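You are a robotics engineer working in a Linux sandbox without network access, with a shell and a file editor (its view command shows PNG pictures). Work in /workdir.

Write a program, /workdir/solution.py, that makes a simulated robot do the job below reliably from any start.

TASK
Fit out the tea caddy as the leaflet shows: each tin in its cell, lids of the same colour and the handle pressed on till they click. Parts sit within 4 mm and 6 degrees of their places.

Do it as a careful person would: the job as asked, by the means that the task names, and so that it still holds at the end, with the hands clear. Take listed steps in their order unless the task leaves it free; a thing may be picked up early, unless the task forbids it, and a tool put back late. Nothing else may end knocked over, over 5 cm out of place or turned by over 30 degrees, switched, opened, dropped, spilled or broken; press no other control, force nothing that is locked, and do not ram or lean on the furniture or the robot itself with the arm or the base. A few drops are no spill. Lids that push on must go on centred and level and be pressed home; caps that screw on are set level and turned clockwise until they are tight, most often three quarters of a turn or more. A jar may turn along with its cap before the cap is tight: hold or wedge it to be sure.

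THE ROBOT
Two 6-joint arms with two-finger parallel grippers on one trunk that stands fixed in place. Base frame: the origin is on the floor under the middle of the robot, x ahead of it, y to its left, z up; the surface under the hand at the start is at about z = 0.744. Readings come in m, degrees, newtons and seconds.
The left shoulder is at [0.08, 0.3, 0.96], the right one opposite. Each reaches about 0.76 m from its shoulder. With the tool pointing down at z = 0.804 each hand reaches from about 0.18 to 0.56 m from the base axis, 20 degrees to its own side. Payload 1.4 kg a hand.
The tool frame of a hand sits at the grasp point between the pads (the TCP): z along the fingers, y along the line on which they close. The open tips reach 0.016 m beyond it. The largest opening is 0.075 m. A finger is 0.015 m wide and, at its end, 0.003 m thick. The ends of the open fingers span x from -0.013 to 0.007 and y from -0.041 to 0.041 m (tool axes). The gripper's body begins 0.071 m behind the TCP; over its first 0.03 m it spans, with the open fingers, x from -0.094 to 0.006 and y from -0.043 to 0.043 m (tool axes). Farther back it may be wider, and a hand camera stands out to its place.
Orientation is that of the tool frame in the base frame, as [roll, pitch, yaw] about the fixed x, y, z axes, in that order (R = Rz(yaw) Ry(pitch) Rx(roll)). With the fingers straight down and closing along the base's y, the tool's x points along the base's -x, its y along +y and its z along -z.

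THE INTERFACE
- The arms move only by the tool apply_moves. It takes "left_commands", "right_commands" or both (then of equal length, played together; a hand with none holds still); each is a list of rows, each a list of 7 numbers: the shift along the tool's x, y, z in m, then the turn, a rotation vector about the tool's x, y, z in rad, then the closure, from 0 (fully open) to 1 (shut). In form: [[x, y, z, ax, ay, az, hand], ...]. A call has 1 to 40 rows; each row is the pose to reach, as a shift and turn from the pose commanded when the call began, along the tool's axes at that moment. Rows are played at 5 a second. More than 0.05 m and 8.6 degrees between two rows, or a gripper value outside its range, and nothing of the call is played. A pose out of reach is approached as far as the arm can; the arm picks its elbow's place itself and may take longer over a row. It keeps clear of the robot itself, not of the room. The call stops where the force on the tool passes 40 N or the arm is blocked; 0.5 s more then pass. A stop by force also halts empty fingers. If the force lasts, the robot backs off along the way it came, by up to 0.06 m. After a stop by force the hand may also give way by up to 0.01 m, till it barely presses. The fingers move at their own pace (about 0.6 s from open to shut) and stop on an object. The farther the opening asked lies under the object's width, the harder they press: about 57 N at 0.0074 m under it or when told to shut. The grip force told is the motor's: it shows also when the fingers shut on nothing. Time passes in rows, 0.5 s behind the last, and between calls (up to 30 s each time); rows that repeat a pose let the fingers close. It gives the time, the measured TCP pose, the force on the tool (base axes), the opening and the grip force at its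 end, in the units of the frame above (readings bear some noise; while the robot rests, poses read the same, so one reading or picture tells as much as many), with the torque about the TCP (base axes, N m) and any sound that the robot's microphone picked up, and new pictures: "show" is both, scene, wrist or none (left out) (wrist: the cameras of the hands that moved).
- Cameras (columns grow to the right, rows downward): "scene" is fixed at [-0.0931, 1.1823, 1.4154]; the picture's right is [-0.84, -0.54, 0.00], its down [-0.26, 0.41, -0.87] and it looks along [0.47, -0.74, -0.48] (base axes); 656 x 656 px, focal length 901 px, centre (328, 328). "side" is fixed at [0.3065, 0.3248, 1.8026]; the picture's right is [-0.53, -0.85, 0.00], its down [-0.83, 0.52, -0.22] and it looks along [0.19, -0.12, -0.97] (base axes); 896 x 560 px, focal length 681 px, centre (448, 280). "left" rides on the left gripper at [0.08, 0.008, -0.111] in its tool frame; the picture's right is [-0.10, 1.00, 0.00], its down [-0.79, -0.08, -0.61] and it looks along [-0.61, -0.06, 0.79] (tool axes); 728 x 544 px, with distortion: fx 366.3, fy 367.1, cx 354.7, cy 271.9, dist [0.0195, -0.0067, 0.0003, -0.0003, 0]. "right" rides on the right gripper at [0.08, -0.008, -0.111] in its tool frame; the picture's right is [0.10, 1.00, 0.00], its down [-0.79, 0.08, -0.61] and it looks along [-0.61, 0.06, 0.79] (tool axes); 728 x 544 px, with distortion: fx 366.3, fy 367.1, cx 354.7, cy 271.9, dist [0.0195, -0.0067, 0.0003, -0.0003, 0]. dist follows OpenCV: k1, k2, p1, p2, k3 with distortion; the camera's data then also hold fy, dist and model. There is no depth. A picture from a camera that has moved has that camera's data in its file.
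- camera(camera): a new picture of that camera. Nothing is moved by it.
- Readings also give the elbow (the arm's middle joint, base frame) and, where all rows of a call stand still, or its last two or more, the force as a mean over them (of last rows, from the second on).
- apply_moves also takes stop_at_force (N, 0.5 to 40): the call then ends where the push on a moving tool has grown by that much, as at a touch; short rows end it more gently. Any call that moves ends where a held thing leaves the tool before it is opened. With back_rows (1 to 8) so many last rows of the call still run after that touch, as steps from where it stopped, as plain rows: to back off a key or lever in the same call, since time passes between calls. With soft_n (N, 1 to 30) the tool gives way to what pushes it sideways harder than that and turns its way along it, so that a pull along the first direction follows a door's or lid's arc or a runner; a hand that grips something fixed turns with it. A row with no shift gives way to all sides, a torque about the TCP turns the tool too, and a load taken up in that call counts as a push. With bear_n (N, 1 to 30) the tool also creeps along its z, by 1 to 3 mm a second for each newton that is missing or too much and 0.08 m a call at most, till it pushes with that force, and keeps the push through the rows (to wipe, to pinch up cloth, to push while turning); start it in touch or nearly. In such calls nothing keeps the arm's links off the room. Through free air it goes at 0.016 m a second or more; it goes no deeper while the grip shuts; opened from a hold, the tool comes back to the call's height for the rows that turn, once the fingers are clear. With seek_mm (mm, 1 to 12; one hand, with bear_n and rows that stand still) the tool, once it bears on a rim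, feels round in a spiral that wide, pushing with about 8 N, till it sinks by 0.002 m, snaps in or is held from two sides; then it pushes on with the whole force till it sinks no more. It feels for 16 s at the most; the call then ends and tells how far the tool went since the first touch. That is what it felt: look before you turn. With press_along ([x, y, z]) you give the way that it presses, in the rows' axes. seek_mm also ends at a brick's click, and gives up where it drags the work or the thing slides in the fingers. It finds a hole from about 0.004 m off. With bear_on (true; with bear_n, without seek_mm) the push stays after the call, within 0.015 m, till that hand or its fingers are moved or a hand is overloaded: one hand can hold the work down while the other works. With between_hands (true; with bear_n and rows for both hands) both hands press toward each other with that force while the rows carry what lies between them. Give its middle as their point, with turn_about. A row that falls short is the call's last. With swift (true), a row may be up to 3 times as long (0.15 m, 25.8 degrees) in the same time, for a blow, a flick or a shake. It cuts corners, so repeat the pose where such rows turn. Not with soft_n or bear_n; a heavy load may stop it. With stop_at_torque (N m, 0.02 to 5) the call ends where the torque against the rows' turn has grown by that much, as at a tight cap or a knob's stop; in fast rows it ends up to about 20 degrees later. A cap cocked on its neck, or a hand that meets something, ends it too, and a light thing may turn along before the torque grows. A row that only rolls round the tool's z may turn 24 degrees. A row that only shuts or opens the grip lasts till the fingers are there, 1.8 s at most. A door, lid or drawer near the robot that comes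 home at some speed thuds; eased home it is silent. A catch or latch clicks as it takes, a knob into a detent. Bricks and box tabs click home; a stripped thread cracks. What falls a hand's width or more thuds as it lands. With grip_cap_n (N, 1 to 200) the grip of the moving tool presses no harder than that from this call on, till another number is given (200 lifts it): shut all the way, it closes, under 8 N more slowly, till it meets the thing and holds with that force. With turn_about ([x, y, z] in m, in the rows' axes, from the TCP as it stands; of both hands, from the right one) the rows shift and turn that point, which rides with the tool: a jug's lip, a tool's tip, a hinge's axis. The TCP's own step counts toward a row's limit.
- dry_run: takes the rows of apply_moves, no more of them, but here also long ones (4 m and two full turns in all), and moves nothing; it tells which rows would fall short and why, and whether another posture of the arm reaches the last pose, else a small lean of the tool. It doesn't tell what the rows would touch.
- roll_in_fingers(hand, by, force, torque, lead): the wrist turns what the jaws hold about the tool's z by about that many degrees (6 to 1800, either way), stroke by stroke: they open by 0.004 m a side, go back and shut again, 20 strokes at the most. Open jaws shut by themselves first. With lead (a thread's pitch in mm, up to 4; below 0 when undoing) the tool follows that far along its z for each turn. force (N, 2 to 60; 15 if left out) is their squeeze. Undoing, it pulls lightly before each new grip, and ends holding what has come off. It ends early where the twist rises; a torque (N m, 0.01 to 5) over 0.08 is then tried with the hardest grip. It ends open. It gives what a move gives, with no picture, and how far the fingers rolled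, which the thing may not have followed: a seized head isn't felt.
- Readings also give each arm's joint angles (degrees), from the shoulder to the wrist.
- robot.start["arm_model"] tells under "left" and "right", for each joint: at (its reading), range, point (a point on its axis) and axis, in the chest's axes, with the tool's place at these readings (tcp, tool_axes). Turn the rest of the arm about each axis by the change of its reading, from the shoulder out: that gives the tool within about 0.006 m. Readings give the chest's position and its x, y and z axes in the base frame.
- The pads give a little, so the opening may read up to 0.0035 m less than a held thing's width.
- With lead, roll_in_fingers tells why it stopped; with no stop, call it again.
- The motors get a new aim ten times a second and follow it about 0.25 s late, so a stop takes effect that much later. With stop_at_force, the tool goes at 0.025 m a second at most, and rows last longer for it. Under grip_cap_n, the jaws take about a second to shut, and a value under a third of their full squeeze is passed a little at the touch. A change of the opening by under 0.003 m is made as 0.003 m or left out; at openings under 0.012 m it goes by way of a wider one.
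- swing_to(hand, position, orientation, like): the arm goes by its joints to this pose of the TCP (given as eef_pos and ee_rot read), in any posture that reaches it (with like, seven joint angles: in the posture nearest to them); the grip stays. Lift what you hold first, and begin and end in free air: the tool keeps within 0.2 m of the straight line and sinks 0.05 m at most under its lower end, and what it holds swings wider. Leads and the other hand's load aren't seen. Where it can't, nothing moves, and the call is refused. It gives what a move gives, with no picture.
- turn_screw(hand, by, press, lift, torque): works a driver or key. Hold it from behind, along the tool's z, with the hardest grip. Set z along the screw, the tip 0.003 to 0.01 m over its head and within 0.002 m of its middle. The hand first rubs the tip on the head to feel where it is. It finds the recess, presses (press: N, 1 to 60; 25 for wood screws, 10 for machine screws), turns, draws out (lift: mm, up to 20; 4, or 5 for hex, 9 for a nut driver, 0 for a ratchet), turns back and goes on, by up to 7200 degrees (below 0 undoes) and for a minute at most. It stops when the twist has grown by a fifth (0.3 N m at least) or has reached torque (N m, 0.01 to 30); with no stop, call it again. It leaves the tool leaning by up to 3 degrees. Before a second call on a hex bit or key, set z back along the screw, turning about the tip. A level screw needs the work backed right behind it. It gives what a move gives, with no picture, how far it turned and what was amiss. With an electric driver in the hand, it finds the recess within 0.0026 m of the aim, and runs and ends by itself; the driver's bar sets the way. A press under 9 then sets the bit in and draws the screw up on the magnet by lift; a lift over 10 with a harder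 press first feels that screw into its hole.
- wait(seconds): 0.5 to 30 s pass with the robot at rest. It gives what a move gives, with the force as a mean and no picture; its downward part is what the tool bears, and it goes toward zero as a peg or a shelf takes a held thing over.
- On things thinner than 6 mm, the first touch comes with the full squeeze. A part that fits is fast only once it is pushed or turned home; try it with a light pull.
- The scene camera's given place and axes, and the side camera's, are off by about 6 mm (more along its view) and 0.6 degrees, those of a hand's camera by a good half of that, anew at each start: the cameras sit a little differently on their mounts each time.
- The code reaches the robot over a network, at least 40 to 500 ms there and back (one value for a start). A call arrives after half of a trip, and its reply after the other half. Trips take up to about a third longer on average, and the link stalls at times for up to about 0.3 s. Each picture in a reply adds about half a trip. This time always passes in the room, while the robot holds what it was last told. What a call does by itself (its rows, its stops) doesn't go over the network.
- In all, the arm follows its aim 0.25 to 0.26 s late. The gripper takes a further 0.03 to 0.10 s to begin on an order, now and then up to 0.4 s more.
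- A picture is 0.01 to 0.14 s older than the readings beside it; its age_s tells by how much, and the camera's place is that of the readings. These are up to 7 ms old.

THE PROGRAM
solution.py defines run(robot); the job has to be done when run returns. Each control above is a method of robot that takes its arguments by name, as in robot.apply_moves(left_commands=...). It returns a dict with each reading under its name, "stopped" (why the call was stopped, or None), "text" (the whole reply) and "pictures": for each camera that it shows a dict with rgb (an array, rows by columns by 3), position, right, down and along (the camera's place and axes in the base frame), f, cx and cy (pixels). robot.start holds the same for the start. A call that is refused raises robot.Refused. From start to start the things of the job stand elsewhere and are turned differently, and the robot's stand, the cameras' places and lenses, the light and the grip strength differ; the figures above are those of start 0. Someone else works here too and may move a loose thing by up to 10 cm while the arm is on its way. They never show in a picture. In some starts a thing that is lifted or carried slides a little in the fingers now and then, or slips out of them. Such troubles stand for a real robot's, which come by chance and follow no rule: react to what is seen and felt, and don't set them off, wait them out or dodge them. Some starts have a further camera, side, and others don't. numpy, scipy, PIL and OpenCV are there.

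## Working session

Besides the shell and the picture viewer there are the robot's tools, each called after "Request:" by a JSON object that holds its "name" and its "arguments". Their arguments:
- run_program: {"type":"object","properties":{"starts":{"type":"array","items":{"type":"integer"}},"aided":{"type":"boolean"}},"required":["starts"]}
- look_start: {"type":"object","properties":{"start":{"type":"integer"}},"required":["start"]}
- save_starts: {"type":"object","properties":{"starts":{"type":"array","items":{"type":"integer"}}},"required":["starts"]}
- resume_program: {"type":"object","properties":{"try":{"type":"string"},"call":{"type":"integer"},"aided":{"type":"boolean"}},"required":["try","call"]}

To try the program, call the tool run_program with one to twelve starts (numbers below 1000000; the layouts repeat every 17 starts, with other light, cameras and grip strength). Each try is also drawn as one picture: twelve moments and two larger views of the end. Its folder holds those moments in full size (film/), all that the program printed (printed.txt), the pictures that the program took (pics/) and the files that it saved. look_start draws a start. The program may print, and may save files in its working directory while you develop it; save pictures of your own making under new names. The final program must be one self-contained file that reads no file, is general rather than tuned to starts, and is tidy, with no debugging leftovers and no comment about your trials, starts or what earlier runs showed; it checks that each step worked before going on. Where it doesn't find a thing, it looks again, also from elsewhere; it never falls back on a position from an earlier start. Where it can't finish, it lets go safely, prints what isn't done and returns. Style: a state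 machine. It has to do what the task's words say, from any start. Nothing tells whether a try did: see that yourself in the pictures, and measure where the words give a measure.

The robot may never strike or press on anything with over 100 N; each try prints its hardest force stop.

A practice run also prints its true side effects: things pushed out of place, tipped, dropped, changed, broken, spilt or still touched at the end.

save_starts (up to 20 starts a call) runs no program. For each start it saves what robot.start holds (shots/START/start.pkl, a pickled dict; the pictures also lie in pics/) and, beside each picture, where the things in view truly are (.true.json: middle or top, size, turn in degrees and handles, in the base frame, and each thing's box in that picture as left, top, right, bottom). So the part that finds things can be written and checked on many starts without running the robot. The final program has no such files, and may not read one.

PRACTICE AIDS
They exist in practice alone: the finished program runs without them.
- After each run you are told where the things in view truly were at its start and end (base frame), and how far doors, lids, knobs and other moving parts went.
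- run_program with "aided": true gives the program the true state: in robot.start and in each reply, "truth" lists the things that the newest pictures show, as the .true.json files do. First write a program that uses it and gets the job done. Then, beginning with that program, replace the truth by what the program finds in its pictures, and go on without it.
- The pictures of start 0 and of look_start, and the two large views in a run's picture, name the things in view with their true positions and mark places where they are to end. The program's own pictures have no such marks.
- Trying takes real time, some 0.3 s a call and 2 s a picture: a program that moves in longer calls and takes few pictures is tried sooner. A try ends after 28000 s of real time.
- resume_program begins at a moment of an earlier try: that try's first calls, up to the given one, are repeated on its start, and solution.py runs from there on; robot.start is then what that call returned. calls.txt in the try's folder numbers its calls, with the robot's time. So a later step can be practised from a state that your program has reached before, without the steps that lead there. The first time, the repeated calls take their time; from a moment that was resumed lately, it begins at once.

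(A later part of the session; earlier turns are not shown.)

```bash
cd /workdir && cat src/e_lookout.py src/g_planner.py
```

```text
# ---------------------------------------------------------------- finding things

MOUNT_DOUBT, FIXED_CAMERA_DOUBT = spread(2.5, 2.5, 3, 0.35, 0.35, 0.35), spread(6, 6, 10, 0.6, 0.6, 0.6)
TABLE_HEIGHT, TABLE_DOUBT = 742.0, spread(z=8)
SLOT_PLAY = spread(0.7, 0.4, 0.1, 1.2, 0.05, 0.3)
ON_TABLE = ("caddy", "rack", *LIDS, *TINS)


def painted(picture, shape, poses):
    """For poses before the camera: which paint spots face it, have their colour, and have that colour around them."""
    tests = []
    for colour, spots in shape.paint.items():
        facing = shape.distance(spots + 4 * unit(inv(poses)[..., None, :3, 3] - spots)) > 1.9
        around = spots + 25 * unit((spots - shape.middle) * (1, 1, 0))
        tests.append([facing, *(picture.has_colour(colour, picture.project(carry(poses, points)))
                                for points in (spots, around))])
    return np.concatenate(tests, -1)


class Lookout:
    """Keeps the world in step with the pictures, and finds the things that are new or have moved."""

    def __init__(self, world):
        self.world = world
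        self.sightings = dict.fromkeys(SHAPES, 0)
        self.label_votes = 0.0
        world.put("table", None, shift(z=TABLE_HEIGHT), TABLE_DOUBT)

    def study(self, picture, wanted=()):
        """Takes in a picture and returns the things seen in it."""
        world = self.world
        self.calibrate(picture)
        seen, doubted = self.confirm(picture, [name for name in SHAPES if name in world.bodies])
        if len(doubted) > max(2, len(seen)) and picture.hand:
            world.loosen(picture.hand + " offset", np.diag((0.4 * OFFSET_DOUBT) ** 2))
        more, doubted = self.confirm(picture, doubted)
        seen += more
        for name in SHAPES:
            if doubted.get(name, 1) < 0.45:
                self.sightings[name] = 0
            loose = name in ON_TABLE and (name not in world.bodies or world.bodies[name].parent == "table")
            if loose and name not in seen and (name in doubted or name in wanted or not self.sightings[name]):
                seen += [name] * self.search(picture, name)
        if "caddy" in seen:
            self.read_label(picture)
        return seen

    def calibrate(self, picture):
        world, hand = self.world, picture.hand
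        if picture.camera not in world.bodies:
            if hand:
                mount = inv(forward(hand, world.stance[hand][0])) @ picture.told_pose
                world.put(picture.camera, hand, mount, MOUNT_DOUBT)
            else:
                world.put(picture.camera, None, picture.told_pose, FIXED_CAMERA_DOUBT)
        if hand:
            match = world.match(picture, hand + " gripper")
            if match.score > 0.65 and match.surprise < 30:
                world.absorb(picture, hand + " gripper", match)

    def paint(self, picture, name, match, trust):
        """The share of the paint in sight that has its colour; with little in sight, the trust counts."""
        facing, coloured, _ = painted(picture, SHAPES[name], match.pose)
        spots = carry(self.world.pose(picture.camera) @ match.pose, np.vstack([*SHAPES[name].paint.values()]))
        facing &= self.world.in_sight(picture, spots, name)
        return ((facing & coloured).sum() + 4 * trust) / (facing.sum() + 4)

    def confirm(self, picture, names):
        """The things seen where expected, and the scores of those that fit badly although in plain view."""
        seen, doubted = [], {}
        for name in names:
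            match = self.world.match(picture, name)
            plausible = match.score and match.surprise < 30 and self.paint(picture, name, match, 1) > 0.4
            if plausible and match.score > 0.6 and match.share > 0.25:
                self.world.absorb(picture, name, match)
                self.sightings[name] += 1
                seen.append(name)
            elif match.share > 0.6:
                doubted[name] = match.score * plausible
        return seen, doubted

    def candidates(self, picture, name):
        """Poses on the table at which the picture has the thing's colours."""
        shape, camera = SHAPES[name], self.world.relation("table", picture.camera)[0]
        colour, spots = next(iter(shape.paint.items()))
        pixels = grid(*(range(0, size, 3) for size in picture.size))
        pixels = pixels[picture.has_colour(colour, pixels)]
        if len(pixels) < 8:
            return []
        rays = rotate(camera, picture.rays(RANDOM.permutation(pixels)[:400]))
        rays = rays[rays[:, 2] < -0.1]
        places = camera[:3, 3] + rays * (spots[:, 2].mean() - camera[2, 3]) / rays[:, 2:]
        turning = 0 if shape.rings else 1 / shape.radius
        places[:, 2] = RANDOM.uniform(-np.pi, np.pi, len(places)) * shape.radius
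        for width in shape.radius * np.array([0.3, 0.15, 0.08, 0.04, 0]):
            if not len(places):
                return []
            poses = shift(*places[:, :2].T) @ turn("z", places[:, 2] * turning)
            facing, coloured, around = painted(picture, shape, inv(camera) @ poses)
            scores, kept = (facing & coloured).sum(1) / (facing.sum(1) + 2) - 0.7 * around.mean(1), []
            while len(kept) < 4 and scores.max() > (0.15 if width else 0.4):
                kept.append(scores.argmax())
                scores[norm((places - places[kept[-1]]) * (1, 1, turning > 0), axis=1) < shape.radius] = 0
            places = np.repeat(places[kept], 50, 0)
            places += width * RANDOM.normal(size=places.shape) * (np.arange(len(places)) % 50 > 0)[:, None]
        return poses[kept]

    def search(self, picture, name):
        world, found = self.world, []
        yaw = 0 if SHAPES[name].rings else 1
        for pose in self.candidates(picture, name):
            if name == "caddy" and name in world.bodies and pose[:3, 0] @ world.pose(name)[:3, 0] < 0:
                pose = pose @ turn("z", np.pi)
            trial = world.copy()
            self.place(trial, name, pose, spread(5, 5, yaw=4 * yaw))
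            match = trial.match(picture, name)
            if match.score > 0.68 and match.share > 0.55 and self.paint(picture, name, match, 0) > 0.55:
                trial.absorb(picture, name, match)
                riders = [trial.match(picture, part) for part in trial.riders(name)]
                scores = [rider.score for rider in (match, *riders) if rider.share > 0.4]
                if min(scores) > 0.4:
                    found.append((np.mean(scores), pose, match))
        if found:
            _, pose, match = max(found, key=lambda entry: entry[0])
            self.place(world, name, pose, spread(60, 60, yaw=30 * yaw))
            world.absorb(picture, name, match)
            self.sightings[name] = 1
        return bool(found)

    @staticmethod
    def place(world, name, pose, covariance):
        world.put(name, "table", pose, covariance, SHAPES[name])
        for part, slot in RACKED.items():
            if name == "rack" and part not in world.bodies:
                world.put(part, name, shift(0, slot, RACK_FLOOR), SLOT_PLAY, SHAPES[part])

    def read_label(self, picture):
        """Votes on whether the leaf label is on the wall that is taken for the caddy's front."""
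        for side in SIDES:
            spots = LABEL * (1, side, 1)
            if self.world.in_sight(picture, carry(self.world.pose("caddy"), spots)).all():
                pixels = picture.project(carry(self.world.relation(picture.camera, "caddy")[0], spots))
                if np.linalg.svd(pixels - pixels.mean(0))[1][1] > 10:
                    self.label_votes += side * (0.6 - picture.has_colour("wood", pixels).mean())


class Ground:
    """A map that tells bare table from its edge and from things that aren't part of the job."""
    STEP, CORNER, SIZE = 10, np.array([0, -900]), (110, 180)

    def __init__(self):
        self.cells = self.CORNER + self.STEP * grid(*map(range, self.SIZE))
        self.views, self.votes = np.zeros((2, len(self.cells)))
        self.reaches, self.heights = np.zeros((2, *self.SIZE))

    def study(self, world, picture):
        points = carry(world.pose("table"), np.c_[self.cells, np.ones(len(self.cells))])
        gap = world.clearance(points, [name for name in ON_TABLE if name in world.bodies], 80)
        seen = world.in_sight(picture, points)
        known = seen & (gap > 15) & (gap < 60)
        if known.sum() > 100:
            pixels = picture.project(carry(inv(world.pose(picture.camera)), points))
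            red, green, blue = np.log(picture.read(cv2.blur(picture.rgb, (3, 3)), pixels[None])[0] + 3.0).T
            blueness, redness, brightness = (v - np.median(v[known]) for v in (blue - green, red - green, green))
            bare = (blueness > -0.09) & (blueness < 0.2) & (np.abs(redness) < 0.15) & (brightness > -0.6)
            self.views += seen | (gap < 10)
            self.votes += (seen & bare) | (gap < 10)

    def finish(self, world):
        """Draws the maps; beyond the things' own outline, nothing is taken for table."""
        bare = ((self.votes > 0.35 * self.views) & (self.votes > 1)).reshape(self.SIZE)
        bare = cv2.medianBlur(bare.astype(np.uint8), 3)
        taken = (np.maximum.accumulate(bare) > bare) & (self.views > 1).reshape(self.SIZE)
        taken = cv2.morphologyEx(taken.astype(np.uint8), cv2.MORPH_OPEN, np.ones((3, 3)))
        self.heights = taken * np.minimum(40 + 1.6 * self.STEP * cv2.distanceTransform(taken, cv2.DIST_L2, 3), 260)
        corners = [carry(world.pose(name), SHAPES[name].solids[0]) for name in ON_TABLE if name in world.bodies]
        planes = ConvexHull(np.vstack([*corners, *SHOULDER.values()])[:, :2]).equations
        bare &= (self.cells @ planes[:, :2].T + planes[:, 2] < 20).all(1).reshape(self.SIZE)
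        self.reaches = self.STEP * cv2.distanceTransform(bare, cv2.DIST_L2, 3)

    def at(self, image, points):
        cell = np.clip(np.round((points[..., :2] - self.CORNER) / self.STEP), 0, np.subtract(self.SIZE, 1))
        return image[tuple(np.moveaxis(cell.astype(int), -1, 0))]

    def room(self, points):
        """How far the bare table reaches around each point."""
        return self.at(self.reaches, points)

    def clutter(self, points):
        """The likely height of whatever else stands at each point."""
        return self.at(self.heights, points)


# ---------------------------------------------------------------- postures and paths

DOWN = np.diag([-1.0, 1, -1, 1])
PAD_POINT = np.array([2.0, 0, 9])
FINGER_END = np.array([(7, 0, 15.9), (-3.9, 0, 15.9), (-16.7, 0, 2.1)])
TRUNK = Shape([box((-100, 125), 420, (830, 895))])


def slanted(tilt):
    """The tool pointing down, with its fingers swung by the tilt towards x."""
    return turn("y", -np.asarray(tilt, float)) @ DOWN


def stand_by(hand, bearing, out, height, yaw=0, tilt=0, roll=0):
    """A posture high over the table, given about the shoulder in degrees and millimetres."""
    place = shift(*SHOULDER[hand]) @ turn("z", bearing * DEG) @ shift(out, 0, height)
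    return inverse(hand, place @ turn("z", yaw * DEG) @ slanted(tilt * DEG) @ turn("x", roll * DEG))


REST = {"left": stand_by("left", 25, 200, 30), "right": stand_by("right", -20, 200, 30)}


def finger_probes(opening):
    """Points on the fingers, and the margins that they are to keep."""
    depths = np.array([15.9, 12, 8, 3, -3, -11, -20, -30, -42, -54, -68])
    back = np.interp(-depths, (-15.9, -2.1, 35, 53), (-3.9, -16.7, -50, -96))
    thick = np.interp(-depths, (-15.9, 0, 11, 54), (2.9, 5.6, 7.6, 25))
    points = np.vstack([np.c_[7 + share * (back - 7), side * (opening / 2 + layer * thick), depths]
                        for share, layer in ((0, 0), (0, 1), (0.5, 1), (1, 1), (1, 0)) for side in SIDES])
    points = np.vstack([points, grid((7, -45, -96), (-43, -20, 0, 20, 43), (-66, -84))])
    return points, 0.05 * (15.9 - points[:, 2])


def hand_clearance(world, hand, joints, opening, ignoring=(), load=None):
    """For each posture, the least room around the arm and what it holds, and the points that were tried."""
    tool = world.tool_at(hand, joints)
    points, margins = finger_probes(opening)
    if load:
        outline = carry(world.bodies[load].pose, SHAPES[load].fixed_edges[::3, :3])
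        points, margins = np.vstack([points, outline]), np.r_[margins, np.zeros(len(outline))]
    centres, radii = spheres(hand, joints + world.joint_error(hand, joints), ARM_SPHERES[4:])
    points = np.concatenate([carry(tool, points), carry(world.base_error(hand), centres)], -2)
    names = [name for name in SHAPES if name in world.bodies and name not in (*ignoring, load)]
    gaps = np.minimum(world.clearance(points, names, 60), points[..., 2] - world.pose("table")[2, 3])
    gaps = np.minimum(gaps, TRUNK.distance(points))
    return (gaps - np.r_[margins, radii]).min(-1), points


def posture_cost(joints):
    """Grows as a joint nears its limit or the elbow straightens."""
    room = np.minimum(leeway(joints), (joints[..., 2] - LOWEST[2]) / 2.5) / DEG
    return np.where(room > 0.5, 6 * np.exp(-np.abs(room) / 3), np.inf)


class Planner:
    """Finds postures and paths that keep clear of everything known."""

    def __init__(self, world, ground):
        self.world, self.ground = world, ground

    def load(self, hand):
        return next(iter(self.world.riders(hand)), None)

    def crowding(self, hand, joints, opening, ignoring=(), load=None):
        """A cost for each posture that grows as the hand nears something."""
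        gap, points = hand_clearance(self.world, hand, joints, opening, ignoring, load)
        clutter = (self.ground.clutter(points) + self.world.pose("table")[2, 3] - points[..., 2]).max(-1)
        return np.where(gap > 0.3, 6 * np.exp(-np.abs(gap) / 2.5), np.inf) + np.maximum(clutter, 0) / 5

    def pose_costs(self, hand, tools, opening, lift, ignoring=()):
        """The cost of coming straight down to each of these poses of the tool."""
        costs = np.zeros(tools.shape[:-2])
        for height in (0, lift, lift / 2):
            alive = np.isfinite(costs)
            joints = self.world.joints_for(hand, shift(z=height) @ tools[alive])
            cost = posture_cost(joints)
            if np.isfinite(cost).any():
                cost[np.isfinite(cost)] += self.crowding(hand, joints[np.isfinite(cost)], opening, ignoring)
            costs[alive] = np.maximum(costs[alive], cost)
        return costs

    def arm_gap(self, hand, joints, other_joints):
        (own, own_radii), (other, other_radii) = (spheres(name, angles, ARM_SPHERES + HAND_SPHERES)
                                                  for name, angles in ((hand, joints), (OTHER[hand], other_joints)))
        return (norm(own[..., None, :] - other, axis=-1) - own_radii[:, None] - other_radii).min((-1, -2))

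    def levelled(self, hand, path):
        """The path with the wrist turned so that a load leans no more than at its ends."""
        tools = forward(hand, path)
        up = unit(np.linspace(tools[0, 2, :3], tools[-1, 2, :3], len(path)))
        twist = np.cross(up, tools[:, 2, :3])
        pivot = shift(*inv(FLANGE)[:3, 3])
        turned = inverse(hand, tools @ pivot @ to_pose(np.c_[0 * twist, twist]) @ inv(pivot))
        return np.clip(turned, np.minimum(LOWEST, path), np.maximum(HIGHEST, path))

    def route(self, hand, goal, opening):
        """A low path to a posture that has room all the way."""
        start, load = self.world.stance[hand][0], self.load(hand)
        best, best_cost = None, np.inf
        for height, drawn_in in product((0, 30, 60, 100, 150, 220), (False, True)):
            first, last = raised(start, max(0, height - self.lead(hand, start, goal))), \
                raised(goal, max(0, height - self.lead(hand, goal, start)))
            detour = [np.r_[end[0], REST[hand][1:4], end[4:]] for end in (first, last)] if drawn_in else []
            across = between(first, *detour, last)
            path = np.vstack([between(start, first)[:-1], self.levelled(hand, across) if load else across,
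                              between(last, goal)[1:]])
            gap, points = hand_clearance(self.world, hand, path, opening, load=load)
            clutter = (self.ground.clutter(points) + self.world.pose("table")[2, 3] - points[..., 2]).max(-1)
            gap = np.minimum(gap, self.arm_gap(hand, path, self.world.stance[OTHER[hand]][0]))
            away = [norm(points[..., :2] - points[end, :, :2], axis=-1).max(1) for end in (0, -1)]
            wanted = np.minimum(16, np.minimum(gap[0] + 0.2 * away[0], gap[-1] + 0.2 * away[1]) - 2)
            cost = (height / 50 + 3 * drawn_in + 2 * max(0, (wanted - gap).max())
                    + max(0, clutter.max() - max(clutter[0], clutter[-1], -15)) / 4)
            if cost < best_cost and gap.min() > min(3, gap[0] - 2, gap[-1] - 2):
                best, best_cost = path, cost
            if best_cost < height / 50 + 0.5:
                break
        if best is None:
            raise Setback("no free path")
        return best

    @staticmethod
    def lead(hand, joints, other):
        """How much higher the tool is in the one posture than in the other."""
        return max(0, forward(hand, joints)[2, 3] - forward(hand, other)[2, 3])

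    def viewpoint(self, hand, picture, points, others):
        """A posture from which the hand's camera sees the points, clear of the other arm in each of its postures."""
        world, count, middle = self.world, 1500, points.mean(0)
        bearing = np.arctan2(*(middle - SHOULDER[hand])[1::-1]) + RANDOM.uniform(-1.5, 1.5, count)
        distance = RANDOM.uniform(220, 420, count)
        aim = to_pose(np.c_[np.zeros((count, 3)), RANDOM.uniform((-0.55, 0.15, -1), (0.55, 0.6, 1), (count, 3))])
        tools = (shift(*middle) @ turn("z", bearing) @ slanted(RANDOM.uniform(0.2, 1.15, count)) @ shift(z=-distance)
                 @ aim @ shift(*-world.bodies[picture.camera].pose[:3, 3]))
        joints = world.joints_for(hand, tools)
        good = leeway(joints) > 5 * DEG
        for other in others:
            good[good] = self.arm_gap(hand, joints[good], other) > 35
        good[good] = self.crowding(hand, joints[good], 10) < 0.002
        trial, best, best_score = world.copy(), None, -np.inf
        for posture, far in list(zip(joints[good], distance[good]))[:60]:
            trial.stance.update({hand: (posture, 0), OTHER[hand]: (others[-1], 0)})
            score = trial.in_sight(picture, points).mean() - far / 1000
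            if score > best_score:
                best, best_score = posture, score
        return best
```

```bash
cd /workdir && cat src/h_strategy.py; cat dev/tail.py; cat dev/rv.py; cat dev/mk.sh dev/lg.sh
```

```text
# ---------------------------------------------------------------- choosing the next move

@dataclass
class Handling:
    """How a kind of thing is taken. The fingers close along the y of each of its sites, unless they only press."""
    width: float
    opening: float
    tilts: range
    offsets: tuple
    heights: tuple
    spins: int
    lift: float
    sites: tuple = (np.eye(4),)
    press: float = None
    dodge: tuple = (0, 0)

    @cached_property
    def choices(self):
        return grid(range(len(self.sites)), self.tilts, self.offsets, self.heights).T

    @cached_property
    def turns(self):
        return turn("z", np.arange(self.spins) * 2 * np.pi / self.spins)

    @cached_property
    def grips(self):
        """The tool's poses on the thing, by turn and choice."""
        site, tilt, offset, height = self.choices
        tools = slanted(tilt * DEG) @ shift(*-PAD_POINT)
        tools = shift(offset, 0, height - carry(tools, FINGER_END)[..., 2].min(1)) @ tools
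        return self.turns[:, None] @ np.array(self.sites)[site.astype(int)] @ tools

    @cached_property
    def takes(self):
        """The grips as they are made: in the rack, the hand shifts and leans away from what stands behind."""
        return shift(y=-self.dodge[0]) @ turn("x", self.dodge[1] * DEG) @ self.grips

    @cached_property
    def costs(self):
        _, tilt, offset, height = self.choices
        return (tilt / 40) ** 2 + (offset / 50) ** 2 + (height - min(self.heights)) / 15

    @property
    def parting(self):
        """The opening that lets go."""
        return np.clip(self.width + 5, 13, self.opening)


ACROSS = turn("z", 90 * DEG)
WALLS = tuple(turn("z", k * 90 * DEG) @ shift(y=middle) for k, middle in enumerate((60.7, 95.7) * 2))
HANDLING = {
    DIVIDERS[0]: Handling(5, 24, range(-30, 51, 5), (-60, -48, -12, 0, 12, 48, 60), (22,), 2, 52, dodge=(3.5, 6)),
    **dict.fromkeys(DIVIDERS[1:], Handling(5, 22, range(-30, 51, 5), (-34, -27, -20, 20, 27, 34), (23,), 2, 52, dodge=(0, 3))),
    **dict.fromkeys(TINS, Handling(50, 72, range(-16, 81, 6), (0,), (46, 52), 36, 54)),
    **dict.fromkeys(LIDS, Handling(51, 72, range(-16, 75, 5), (0,), (3,), 36, 28)),
    "handle": Handling(18, 40, range(-30, 51, 5), (-30, -15, 0, 15, 30), (GRIP_HEIGHT - 12,), 2, 34, dodge=(-2, 3)),
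    "caddy": Handling(19, 40, range(-20, 61, 10), (-30, 0, 30), (24,), 1, 35, WALLS),
    "rack": Handling(70, 70, range(-5, 56, 5), (0,), (RACK_TOP + 2,), 1, 35, (shift(y=-62) @ ACROSS,), press=10)}
HOOKING = Handling(70, 70, range(10, 51, 5), (-4, 0, 4), (30,), 1, 35, (shift(y=-66) @ ACROSS,), press=0)


@dataclass
class Seat:
    """A thing's place on its parent: how deep it goes in, with how much play, and whether it clicks."""
    parent: str
    pose: np.ndarray
    depth: float = 0.0
    play: float = 8.0
    clicks: bool = False


@dataclass
class Move:
    name: str
    hand: str
    handling: Handling
    grip: np.ndarray
    seat: Seat
    cost: float


LID_SEAT, HANDLE_SEAT = 60.0, 24.0
STEPS = (*zip(DIVIDERS), TINS[:3], TINS[3:], LIDS, ("handle",))
PARKING_COST, SLIDING_COST = 3.0, 3.0


def leaflet(front):
    """Each part's seat; front is 1 if the caddy's label faces its -y, else -1."""
    return {DIVIDERS[0]: Seat("caddy", shift(z=FLOOR), RIM - FLOOR, 0.6),
            **{name: Seat("caddy", shift(side * PITCH / 2, 0, FLOOR) @ ACROSS, RIM - FLOOR, 0.6)
               for name, side in zip(DIVIDERS[1:], SIDES)},
            **{tin: Seat("caddy", shift(*front * cell, FLOOR), RIM - FLOOR, 2.0) for tin, cell in zip(TINS, CELLS.values())},
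            **{lid: Seat(tin, shift(z=LID_SEAT), TIN_HEIGHT - LID_SEAT, 1.4, True) for lid, tin in zip(LIDS, TINS)},
            "handle": Seat("caddy", shift(z=HANDLE_SEAT), RIM - HANDLE_SEAT, 0.7, True)}


def stretch(hand, points):
    """A cost for working far from the shoulder or very near it."""
    distance = norm(points[..., :2] - SHOULDER[hand][:2], axis=-1)
    return (np.maximum(distance - 470, 0) / 130) ** 3 + (np.maximum(300 - distance, 0) / 40) ** 2


def outline(name):
    shape = SHAPES[name]
    return Shape.sample(wires(box(*zip(shape.low[:2], shape.high[:2]), 0)))[:, :3]


def footprint_gap(name, poses, points):
    """How far the points are, seen from above, from a box-shaped thing in each of these poses."""
    shape, local = SHAPES[name], carry(inv(poses), points)
    return norm(np.maximum(np.maximum(shape.low - local, local - shape.high), 0)[..., :2], axis=-1)


class Strategy:
    """Picks the next move. Where a part is out of reach, it or the rack or the caddy is first brought nearer."""

    def __init__(self, planner):
        self.planner, self.world, self.ground = planner, planner.world, planner.ground
        self.seats = leaflet(1)
        self.goals, self.arranged = {}, False

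    def handling(self, name):
        return HOOKING if name == "rack" and DIVIDERS[-1] in self.world.riders(name) else HANDLING[name]

    def loose(self):
        return [name for name in self.world.riders("table") if name in TINS + LIDS]

    def places(self, names):
        return np.array([self.world.pose(name)[:3, 3] for name in names]).reshape(-1, 3)

    def in_caddy(self, name):
        seat = self.seats[name]
        return seat.pose if seat.parent == "caddy" else self.in_caddy(seat.parent) @ seat.pose

    def next_move(self, todo):
        rearranging = not self.arranged
        if rearranging:
            self.goals = self.arrangement(todo)
            self.arranged = not self.goals
        move = self.sliding(*next(iter(self.goals.items()))) if self.goals else None
        move = move or self.fitting(todo)
        if move or rearranging:
            return move
        self.arranged = False
        return self.next_move(todo)

    def fitting(self, todo):
        """The move for a part of the leaflet's next step, far seats first, or one that prepares it."""
        step = [name for name in next(step for step in STEPS if todo[0] in step) if name in todo]
        step.sort(key=lambda name: -(self.world.pose("caddy") @ self.in_caddy(name))[0, 3])
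        for name in step:
            move = self.best_move(name, [(self.seats[name], 0)])
            if move:
                return next(filter(None, map(self.parking, self.walled_in(move))), move)
        for name in step:
            move = self.unblocking(name, [(self.seats[name], 0)]) or (name in self.loose() and self.parking(name, True))
            if move:
                return move
        return None

    def best_move(self, name, seats, ignoring=()):
        """The cheapest way to take a thing to one of the seats, each of which comes with a cost."""
        world, handling, moves = self.world, self.handling(name), []
        dodged = set(world.riders("rack")) - {name} if name in world.riders("rack") else ()
        for hand in HANDS:
            taking = self.planner.pose_costs(hand, world.pose(name) @ handling.takes, handling.opening, handling.lift,
                                             (*dodged, *ignoring)) + handling.costs
            usable = np.flatnonzero(np.isfinite(taking).any(0))
            for seat, extra in seats:
                if taking.min() + extra >= min([move.cost for move in moves], default=np.inf):
                    break
                giving = self.planner.pose_costs(hand, world.pose(seat.parent) @ seat.pose @ handling.grips[:, usable],
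                                                 handling.parting, handling.lift, (name, *world.riders(name), *ignoring))
                costs = taking[:, usable].min(0) + giving.min(0) + extra
                best = costs.argmin()
                if np.isfinite(costs[best]):
                    grip = handling.takes[taking[:, usable[best]].argmin(), usable[best]]
                    turned = replace(seat, pose=seat.pose @ handling.turns[giving[:, best].argmin()])
                    moves.append(Move(name, hand, handling, grip, turned, costs[best]))
        return min(moves, key=lambda move: move.cost, default=None)

    def unblocking(self, name, seats):
        """A move that parks a tin or lid which keeps the hand from taking a thing to one of the seats."""
        others = [other for other in self.loose() if other != name]
        move = self.best_move(name, seats, others)
        if move is None:
            return None
        joints = self.world.joints_for(move.hand, self.world.pose(name) @ move.grip)
        for other in others:
            gap, points = hand_clearance(self.world, move.hand, joints, move.handling.opening, set(SHAPES) - {other})
            aside = gap < 1 and self.best_move(other, self.spots(other, keep_off=points))
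            if aside:
                return aside
        return None

    def walled_in(self, move):
        """The far things that no hand could take any more after this move."""
        trial = self.world.copy()
        trial.put(move.name, move.seat.parent, move.seat.pose, spread())

        def within_reach(world, name):
            handling, planner = HANDLING[name], Planner(world, self.ground)
            return any(np.isfinite(planner.pose_costs(hand, world.pose(name) @ handling.grips, handling.opening,
                                                      handling.lift)).any() for hand in HANDS)

        return [name for name in self.loose() if name != move.name
                and min(stretch(hand, self.places([name])[0]) for hand in HANDS) > 1
                and not within_reach(trial, name) and within_reach(self.world, name)]

    def parking(self, name, nearer=False):
        spots = self.spots(name, nearer)
        return self.best_move(name, spots) or self.unblocking(name, spots)

    def spots(self, name, nearer=False, keep_off=()):
        """Free places on the table for a tin or lid, the best first."""
        world, here = self.world, self.places([name])
        cells = self.ground.cells[self.ground.room(self.ground.cells) > 35]
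        points = np.vstack([here, carry(world.pose("table"), np.c_[cells, np.full(len(cells), 5)])])
        cell = (self.goals.get("caddy", world.pose("caddy")) @ self.in_caddy(name))[:3, 3]
        onward = np.min([stretch(hand, points) + stretch(hand, cell) for hand in HANDS], 0)
        gap = world.clearance(points, [other for other in world.riders("table") if other != name], 80)
        for thing, goal in self.goals.items():
            gap = np.minimum(gap, self.sweep_gap(thing, goal, points) - 8)
        for point in keep_off:
            gap = np.minimum(gap, norm((points - point)[:, :2], axis=1) - 25)
        costs = onward + norm(points - here, axis=1) / 300 + 3 * np.exp((38 - gap) / 8)
        costs[(gap < 38) | (nearer & (onward > onward[0] - 0.2))] = np.inf
        spots = []
        while len(spots) < 20 and np.isfinite(costs.min()):
            spots.append((Seat("table", shift(*points[costs.argmin(), :2])), costs.min()))
            costs[norm(points - points[costs.argmin()], axis=1) < 35] = np.inf
        return spots

    def sweep_gap(self, name, goals, points):
        start = self.world.pose(name)
        motion = to_vector(inv(start) @ goals)
        return np.min([footprint_gap(name, start @ to_pose(share * motion), points) for share in (0.25, 0.5, 0.75, 1)], 0)

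    def in_the_way(self, name, goals):
        """Which of the loose things a slide to each goal would come too near."""
        places = self.places(self.loose())
        return self.sweep_gap(name, goals, places) < np.minimum(footprint_gap(name, self.world.pose(name), places) - 2, 33)

    def sliding(self, name, goal):
        blockers = np.array(self.loose())[self.in_the_way(name, goal)].tolist()
        if blockers:
            return next(filter(None, map(self.parking, blockers)), None)
        seats = [(Seat("table", inv(self.world.pose("table")) @ goal), 0)]
        return self.best_move(name, seats) or self.unblocking(name, seats)

    def restoring(self, name, home):
        """The slide that takes a thing back to where it stood, unless it is still near there."""
        way = (self.world.bodies[name].pose - home)[:3, 3]
        seats = [(Seat("table", shift(*short * unit(way)) @ home), short / 10) for short in range(0, 31, 10)]
        return self.best_move(name, seats) if norm(way) > 40 else None

    def reach_costs(self, name, poses, taking=False):
        """For each pose of a thing, the cost of the postures for each hand and grip."""
        handling, costs = self.handling(name), []
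        for hand in HANDS:
            tools = poses[:, None, None] @ (handling.takes if taking else handling.grips)
            low, high = (posture_cost(self.world.joints_for(hand, shift(z=z) @ tools)) for z in (0, handling.lift))
            costs.append(np.maximum(low, high).min(1) + handling.costs / 2)
        return np.hstack(costs)

    def slides(self, name, poses):
        """Of these poses, the present one and those to which a thing can be slid, with their costs."""
        start = self.world.pose(name)
        rims = carry(poses, outline(name))
        costs = SLIDING_COST + norm(rims - carry(start, outline(name)), axis=-1).mean(1) / 100
        costs += 0.3 * (self.ground.room(rims) == 0).sum(1)
        poses, costs = poses[costs < 12], costs[costs < 12]
        costs += (self.reach_costs(name, poses) + self.reach_costs(name, start[None])).min(1)
        return np.vstack([start[None], poses[np.isfinite(costs)]]), np.r_[0, costs[np.isfinite(costs)]]

    def arrangement(self, todo):
        """Where the caddy and the rack have to be slid, if at all, for the least work in all."""
        caddy, rack = self.world.pose("caddy"), self.world.pose("rack")
        x, y, yaw = grid(range(-220, 41, 20), range(-160, 161, 20), (-24, -12, 0, 12, 24)).T
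        caddies, rack_rim = shift(x, y) @ caddy @ turn("z", yaw * DEG), carry(rack, outline("rack"))
        margin = min(footprint_gap("caddy", caddy, rack_rim).min() - 1, 12)
        caddies, caddy_costs = self.slides("caddy", caddies[self.sweep_gap("caddy", caddies, rack_rim).min(1) > margin])
        racks, rack_costs = self.slides("rack", rack @ shift(y=-np.arange(20, 300, 10)))
        gaps = footprint_gap("caddy", caddies[:, None], carry(racks, outline("rack"))).min(-1)
        costs = np.where(np.minimum.accumulate(gaps, 1) > margin, caddy_costs[:, None] + rack_costs, np.inf)
        blocked = self.in_the_way("caddy", caddies)[:, None] | self.in_the_way("rack", racks)
        for name in todo:
            seats = caddies @ self.in_caddy(name)
            if name in self.world.riders("rack"):
                taking = self.reach_costs(name, racks @ self.world.bodies[name].pose, taking=True)
                costs += np.minimum((self.reach_costs(name, seats)[:, None] + taking).min(-1), 40)
            elif name in self.loose():
                giving = np.array([stretch(hand, seats[:, None, :3, 3]) for hand in HANDS])
                taking = np.array([stretch(hand, self.places([name])[None]) for hand in HANDS])
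                parked = giving.min(0) + PARKING_COST
                direct = np.minimum((giving + taking).min(0) - taking.min(), parked)
                costs += np.where(blocked[..., self.loose().index(name)], parked, direct)
        best = np.unravel_index(costs.argmin(), costs.shape)
        return {name: poses[k] for name, poses, k in zip(("caddy", "rack"), (caddies, racks), best) if k}


# ================================================================ dev only
import pickle as _pk, time as _tm, traceback as _tb, sys as _sys, builtins as _bi
np.set_printoptions(precision=1, suppress=True, linewidth=200)
_LOG = []; _N = [0]; _TXT = []; _J = []; _T = [0]
def say(*a):
    _TXT.append('[%d %.0f] ' % (_N[0], _T[0]) + ' '.join(('%.2f' % x) if isinstance(x, float) else str(x) for x in a))
def print(*a):
    say('PRINT', *a)
    if 'Not done' in a[0] or 'fitted out' in a[0]: _bi.print(a[0][:60], '| moves', _J[0].moves, 'setbacks', _J[0].setbacks)
class _Spy:
    def __init__(s, r): s._r = r; s.start = r.start; s.Refused = r.Refused; s._rec('start', {}, r.start)
    def _rec(s, f, kw, rep):
        rep = dict(rep); rep['pictures'] = {c: {k: v for k, v in d.items() if k != 'rgb'} for c, d in (rep.get('pictures') or {}).items()}
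        _T[0] = rep.get('time_s', _T[0])
        _LOG.append(dict(n=_N[0], f=f, kw=kw, r=rep, by=_sys._getframe(4).f_code.co_name if f != 'start' else ''))
    def __getattr__(s, f):
        def call(*a, **kw):
            _snap()
            _N[0] += 1; rep = getattr(s._r, f)(*a, **kw); s._rec(f, kw, rep)
            snd = [l for l in rep['text'].split('\n') if l and not l.startswith(('time_s', 'left', 'right', 'chest', 'truth')) and 'png' not in l and 'icture' not in l]
            if rep.get('stopped') or snd: say('REPLY', rep.get('stopped'), str(snd)[:300])
            if _N[0] % 10 == 0: _dump(_N[0] % 100 == 0)
            return rep
        return call
def _state(w):
    return dict(bodies={n: (b.parent, b.pose) for n, b in w.bodies.items()}, spans=dict(w.spans), values=deepcopy(w.values), cov=w.covariance.astype(np.float64), stance=dict(w.stance), slack=deepcopy(w.slack))
def _snap():
    if _J:
        j = _J[0]; w = j.world
        _LOG[-1].update(cmd=dict(j.arms.command), poses={n: w.pose(n) for n in [*w.bodies, *HANDS]}, parents={n: b.parent for n, b in w.bodies.items()}, bias=deepcopy(j.arms.bias), fric=deepcopy(j.arms.extra_friction))
def _dump(full=True):
    if full: _pk.dump(_LOG, open('log.pkl', 'wb'))
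    open('log.txt', 'w').write('\n'.join(_TXT) + '\n')
def _wrap(cls, name, before=None, after=None):
    f = getattr(cls, name)
    def g(s, *a, **k):
        if before: before(s, *a, **k)
        r = f(s, *a, **k)
        if after: after(s, r, *a, **k)
        return r
    setattr(cls, name, g)
def _short(n): return ''.join(x[:2] if i == 0 else x[0].upper() for i, x in enumerate(n.split()))
def _mis(j):
    m = j.move
    if not m or m.name not in j.world.bodies: return ''
    r = inv(j.seat_pose()) @ j.world.pose(m.name)
    return '%s lean %s' % (j.misfit()[:1 if SHAPES[m.name].rings else 2].ravel(), r[:2, 2] / DEG) if norm(r[:3, 3]) < 70 else ''
def _chosen(j, r):
    m = j.move
    if r is State.REACH:
        g = j.seat_pose() @ m.handling.grips[0, 0]
        say('== MOVE', m.name, m.hand, '->', m.seat.parent, 'cost %.1f tilt %.0f' % (m.cost, np.arccos(-m.grip[2, 2]) / DEG), 'from', j.world.pose(m.name)[:2, 3].round(), 'to', j.seat_pose()[:2, 3].round())
def _pre(j, pics, *a, **k): _LOG[-1]['world'] = _state(j.world)
_wrap(Job, 'choose', after=_chosen)
_wrap(Job, 'study', _pre, lambda j, r, p, *a, **k: say('  look', ''.join(x.camera[0] for x in p), ' '.join(_short(n) for n in SHAPES if n in r and (not j.move or n in (j.move.name, j.move.seat.parent, 'caddy', 'rack'))), len(r), _mis(j)))
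_wrap(Job, 'survey', after=lambda j, r: _pk.dump((j.ground.views, j.ground.votes), open('map.pkl', 'wb')))
for _s in State:
    if _s.value not in ('choose', 'done'): _wrap(Job, _s.value, lambda j, s=_s: say(s.name))
def _went(A, r, hand, tool, *a, **k):
    _LOG[-1]['goal'] = tool; e = to_vector(inv(tool) @ A.world.pose(hand)); say('  go err', e[:3], e[3:] / DEG, _mis(_J[0]))
_wrap(Arms, 'go', after=_went)
_wrap(Arms, 'push', after=lambda A, r, hand, p, *F: say('  push', np.array(F[-1]), 'felt', A.reply[hand + '_contact_force'], _mis(_J[0])))
_wrap(Arms, 'work_fingers', after=lambda A, r, hand, o: say('  fingers', o, A.opening(hand), A.reply.get(hand + '_grasp_force')))
def main(job): job.run()
def run(robot):
    job = Job(_Spy(robot)); _J.append(job)
    try: main(job)
    except Exception: say(_tb.format_exc()); _bi.print(_tb.format_exc()[-300:])
    finally: _snap(); _dump()
"""rv.py run:call:cam ...  overlay after re-studying the picture from the saved state (suffix :0 = before, :n = no overlay)"""
import sys; sys.path.insert(0,'/workdir/dev')
from lib import *
import functools
@functools.lru_cache(None)
def log(run): return pickle.load(open(f'/workdir/runs/{run}/log.pkl','rb'))
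def rebuild(s):
    w=World(s['stance']);sh={n:b.shape for n,b in w.bodies.items()}
    w.bodies={n:Body(p,T.copy(),SHAPES.get(n) or sh.get(n)) for n,(p,T) in s['bodies'].items()}
    w.spans=dict(s['spans']);w.values=deepcopy(s['values']);w.covariance=s['cov'].astype(float).copy();w.slack=deepcopy(s['slack'])
    L=Lookout(World(s['stance']));L.world=w;L.sightings={n:int(n in w.bodies) for n in SHAPES};return w,L
def picture(run,n,c):
    d=dict(log(run)[n]['r']['pictures'][c]);k=sum(c in e['r']['pictures'] for e in log(run)[:n]);d['rgb']=cv2.imread(sorted(glob.glob(f'/workdir/runs/{run}/pics/*_{c}.png'),key=lambda f:int(f.split('/')[-1].split('_')[0]))[k])[:,:,::-1];return Picture(c,d)
CAM={'l':'left','r':'right','s':'scene','t':'side'}
def full(run): a,b=run.split('_');return '%03d_start%s'%(int(a),b.replace('start',''))
if __name__=='__main__':
    ims=[]
    for a in sys.argv[1:]:
        run,n,c,*o=a.split(':');run=full(run);n=int(n);p=picture(run,n,CAM[c]);w,L=rebuild(log(run)[n]['world'])
        out=[]
        for k in SHAPES:
            if k in w.bodies:
                m=w.match(p,k)
                if m.score and (not SHAPES[k].rings or w.bodies[k].parent!='table' or m.score<.6): out.append('%s %.2f/%.2f/%.0f/%.1f'%(''.join(x[:2] for x in k.split()),m.score,m.share,m.surprise,L.paint(p,k,m,1)))
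        print(a,'; '.join(out).replace('0.','.'))
        if not o: L.study(p)
        im=overlay(w,p,['x'] if o==['n'] else None)
        if p.hand: im=im[::-1,::-1].copy()
        cv2.putText(im,a,(5,20),0,.6,(0,0,255),2);ims.append(im)
    cv2.imwrite('/workdir/v/a.png',mont(ims,2 if len(ims)>1 else 1,728,544) if len(ims)<5 else mont(ims,3,546,408))
#!/bin/bash
cd /workdir; cat src/[a-y]_*.py "$@" > solution.py; python -m py_compile solution.py && wc -l solution.py
#!/bin/bash
# lg.sh run from to : compact log between call numbers
awk -v a=$2 -v b=$3 '{n=substr($1,2)+0; if (n>=a && n<=b) print}' /workdir/runs/$1/log.txt | sed -E 's/^\[([0-9]+) [0-9]+\]/\1/; s/ +/ /g; s/\[ /[/g; s/ \]/]/g; s/-0\.([] ])/0\1/g; s/\.([] ])/\1/g; s/([[ -])0\./\1./g' | cut -c1-${4:-170}
```

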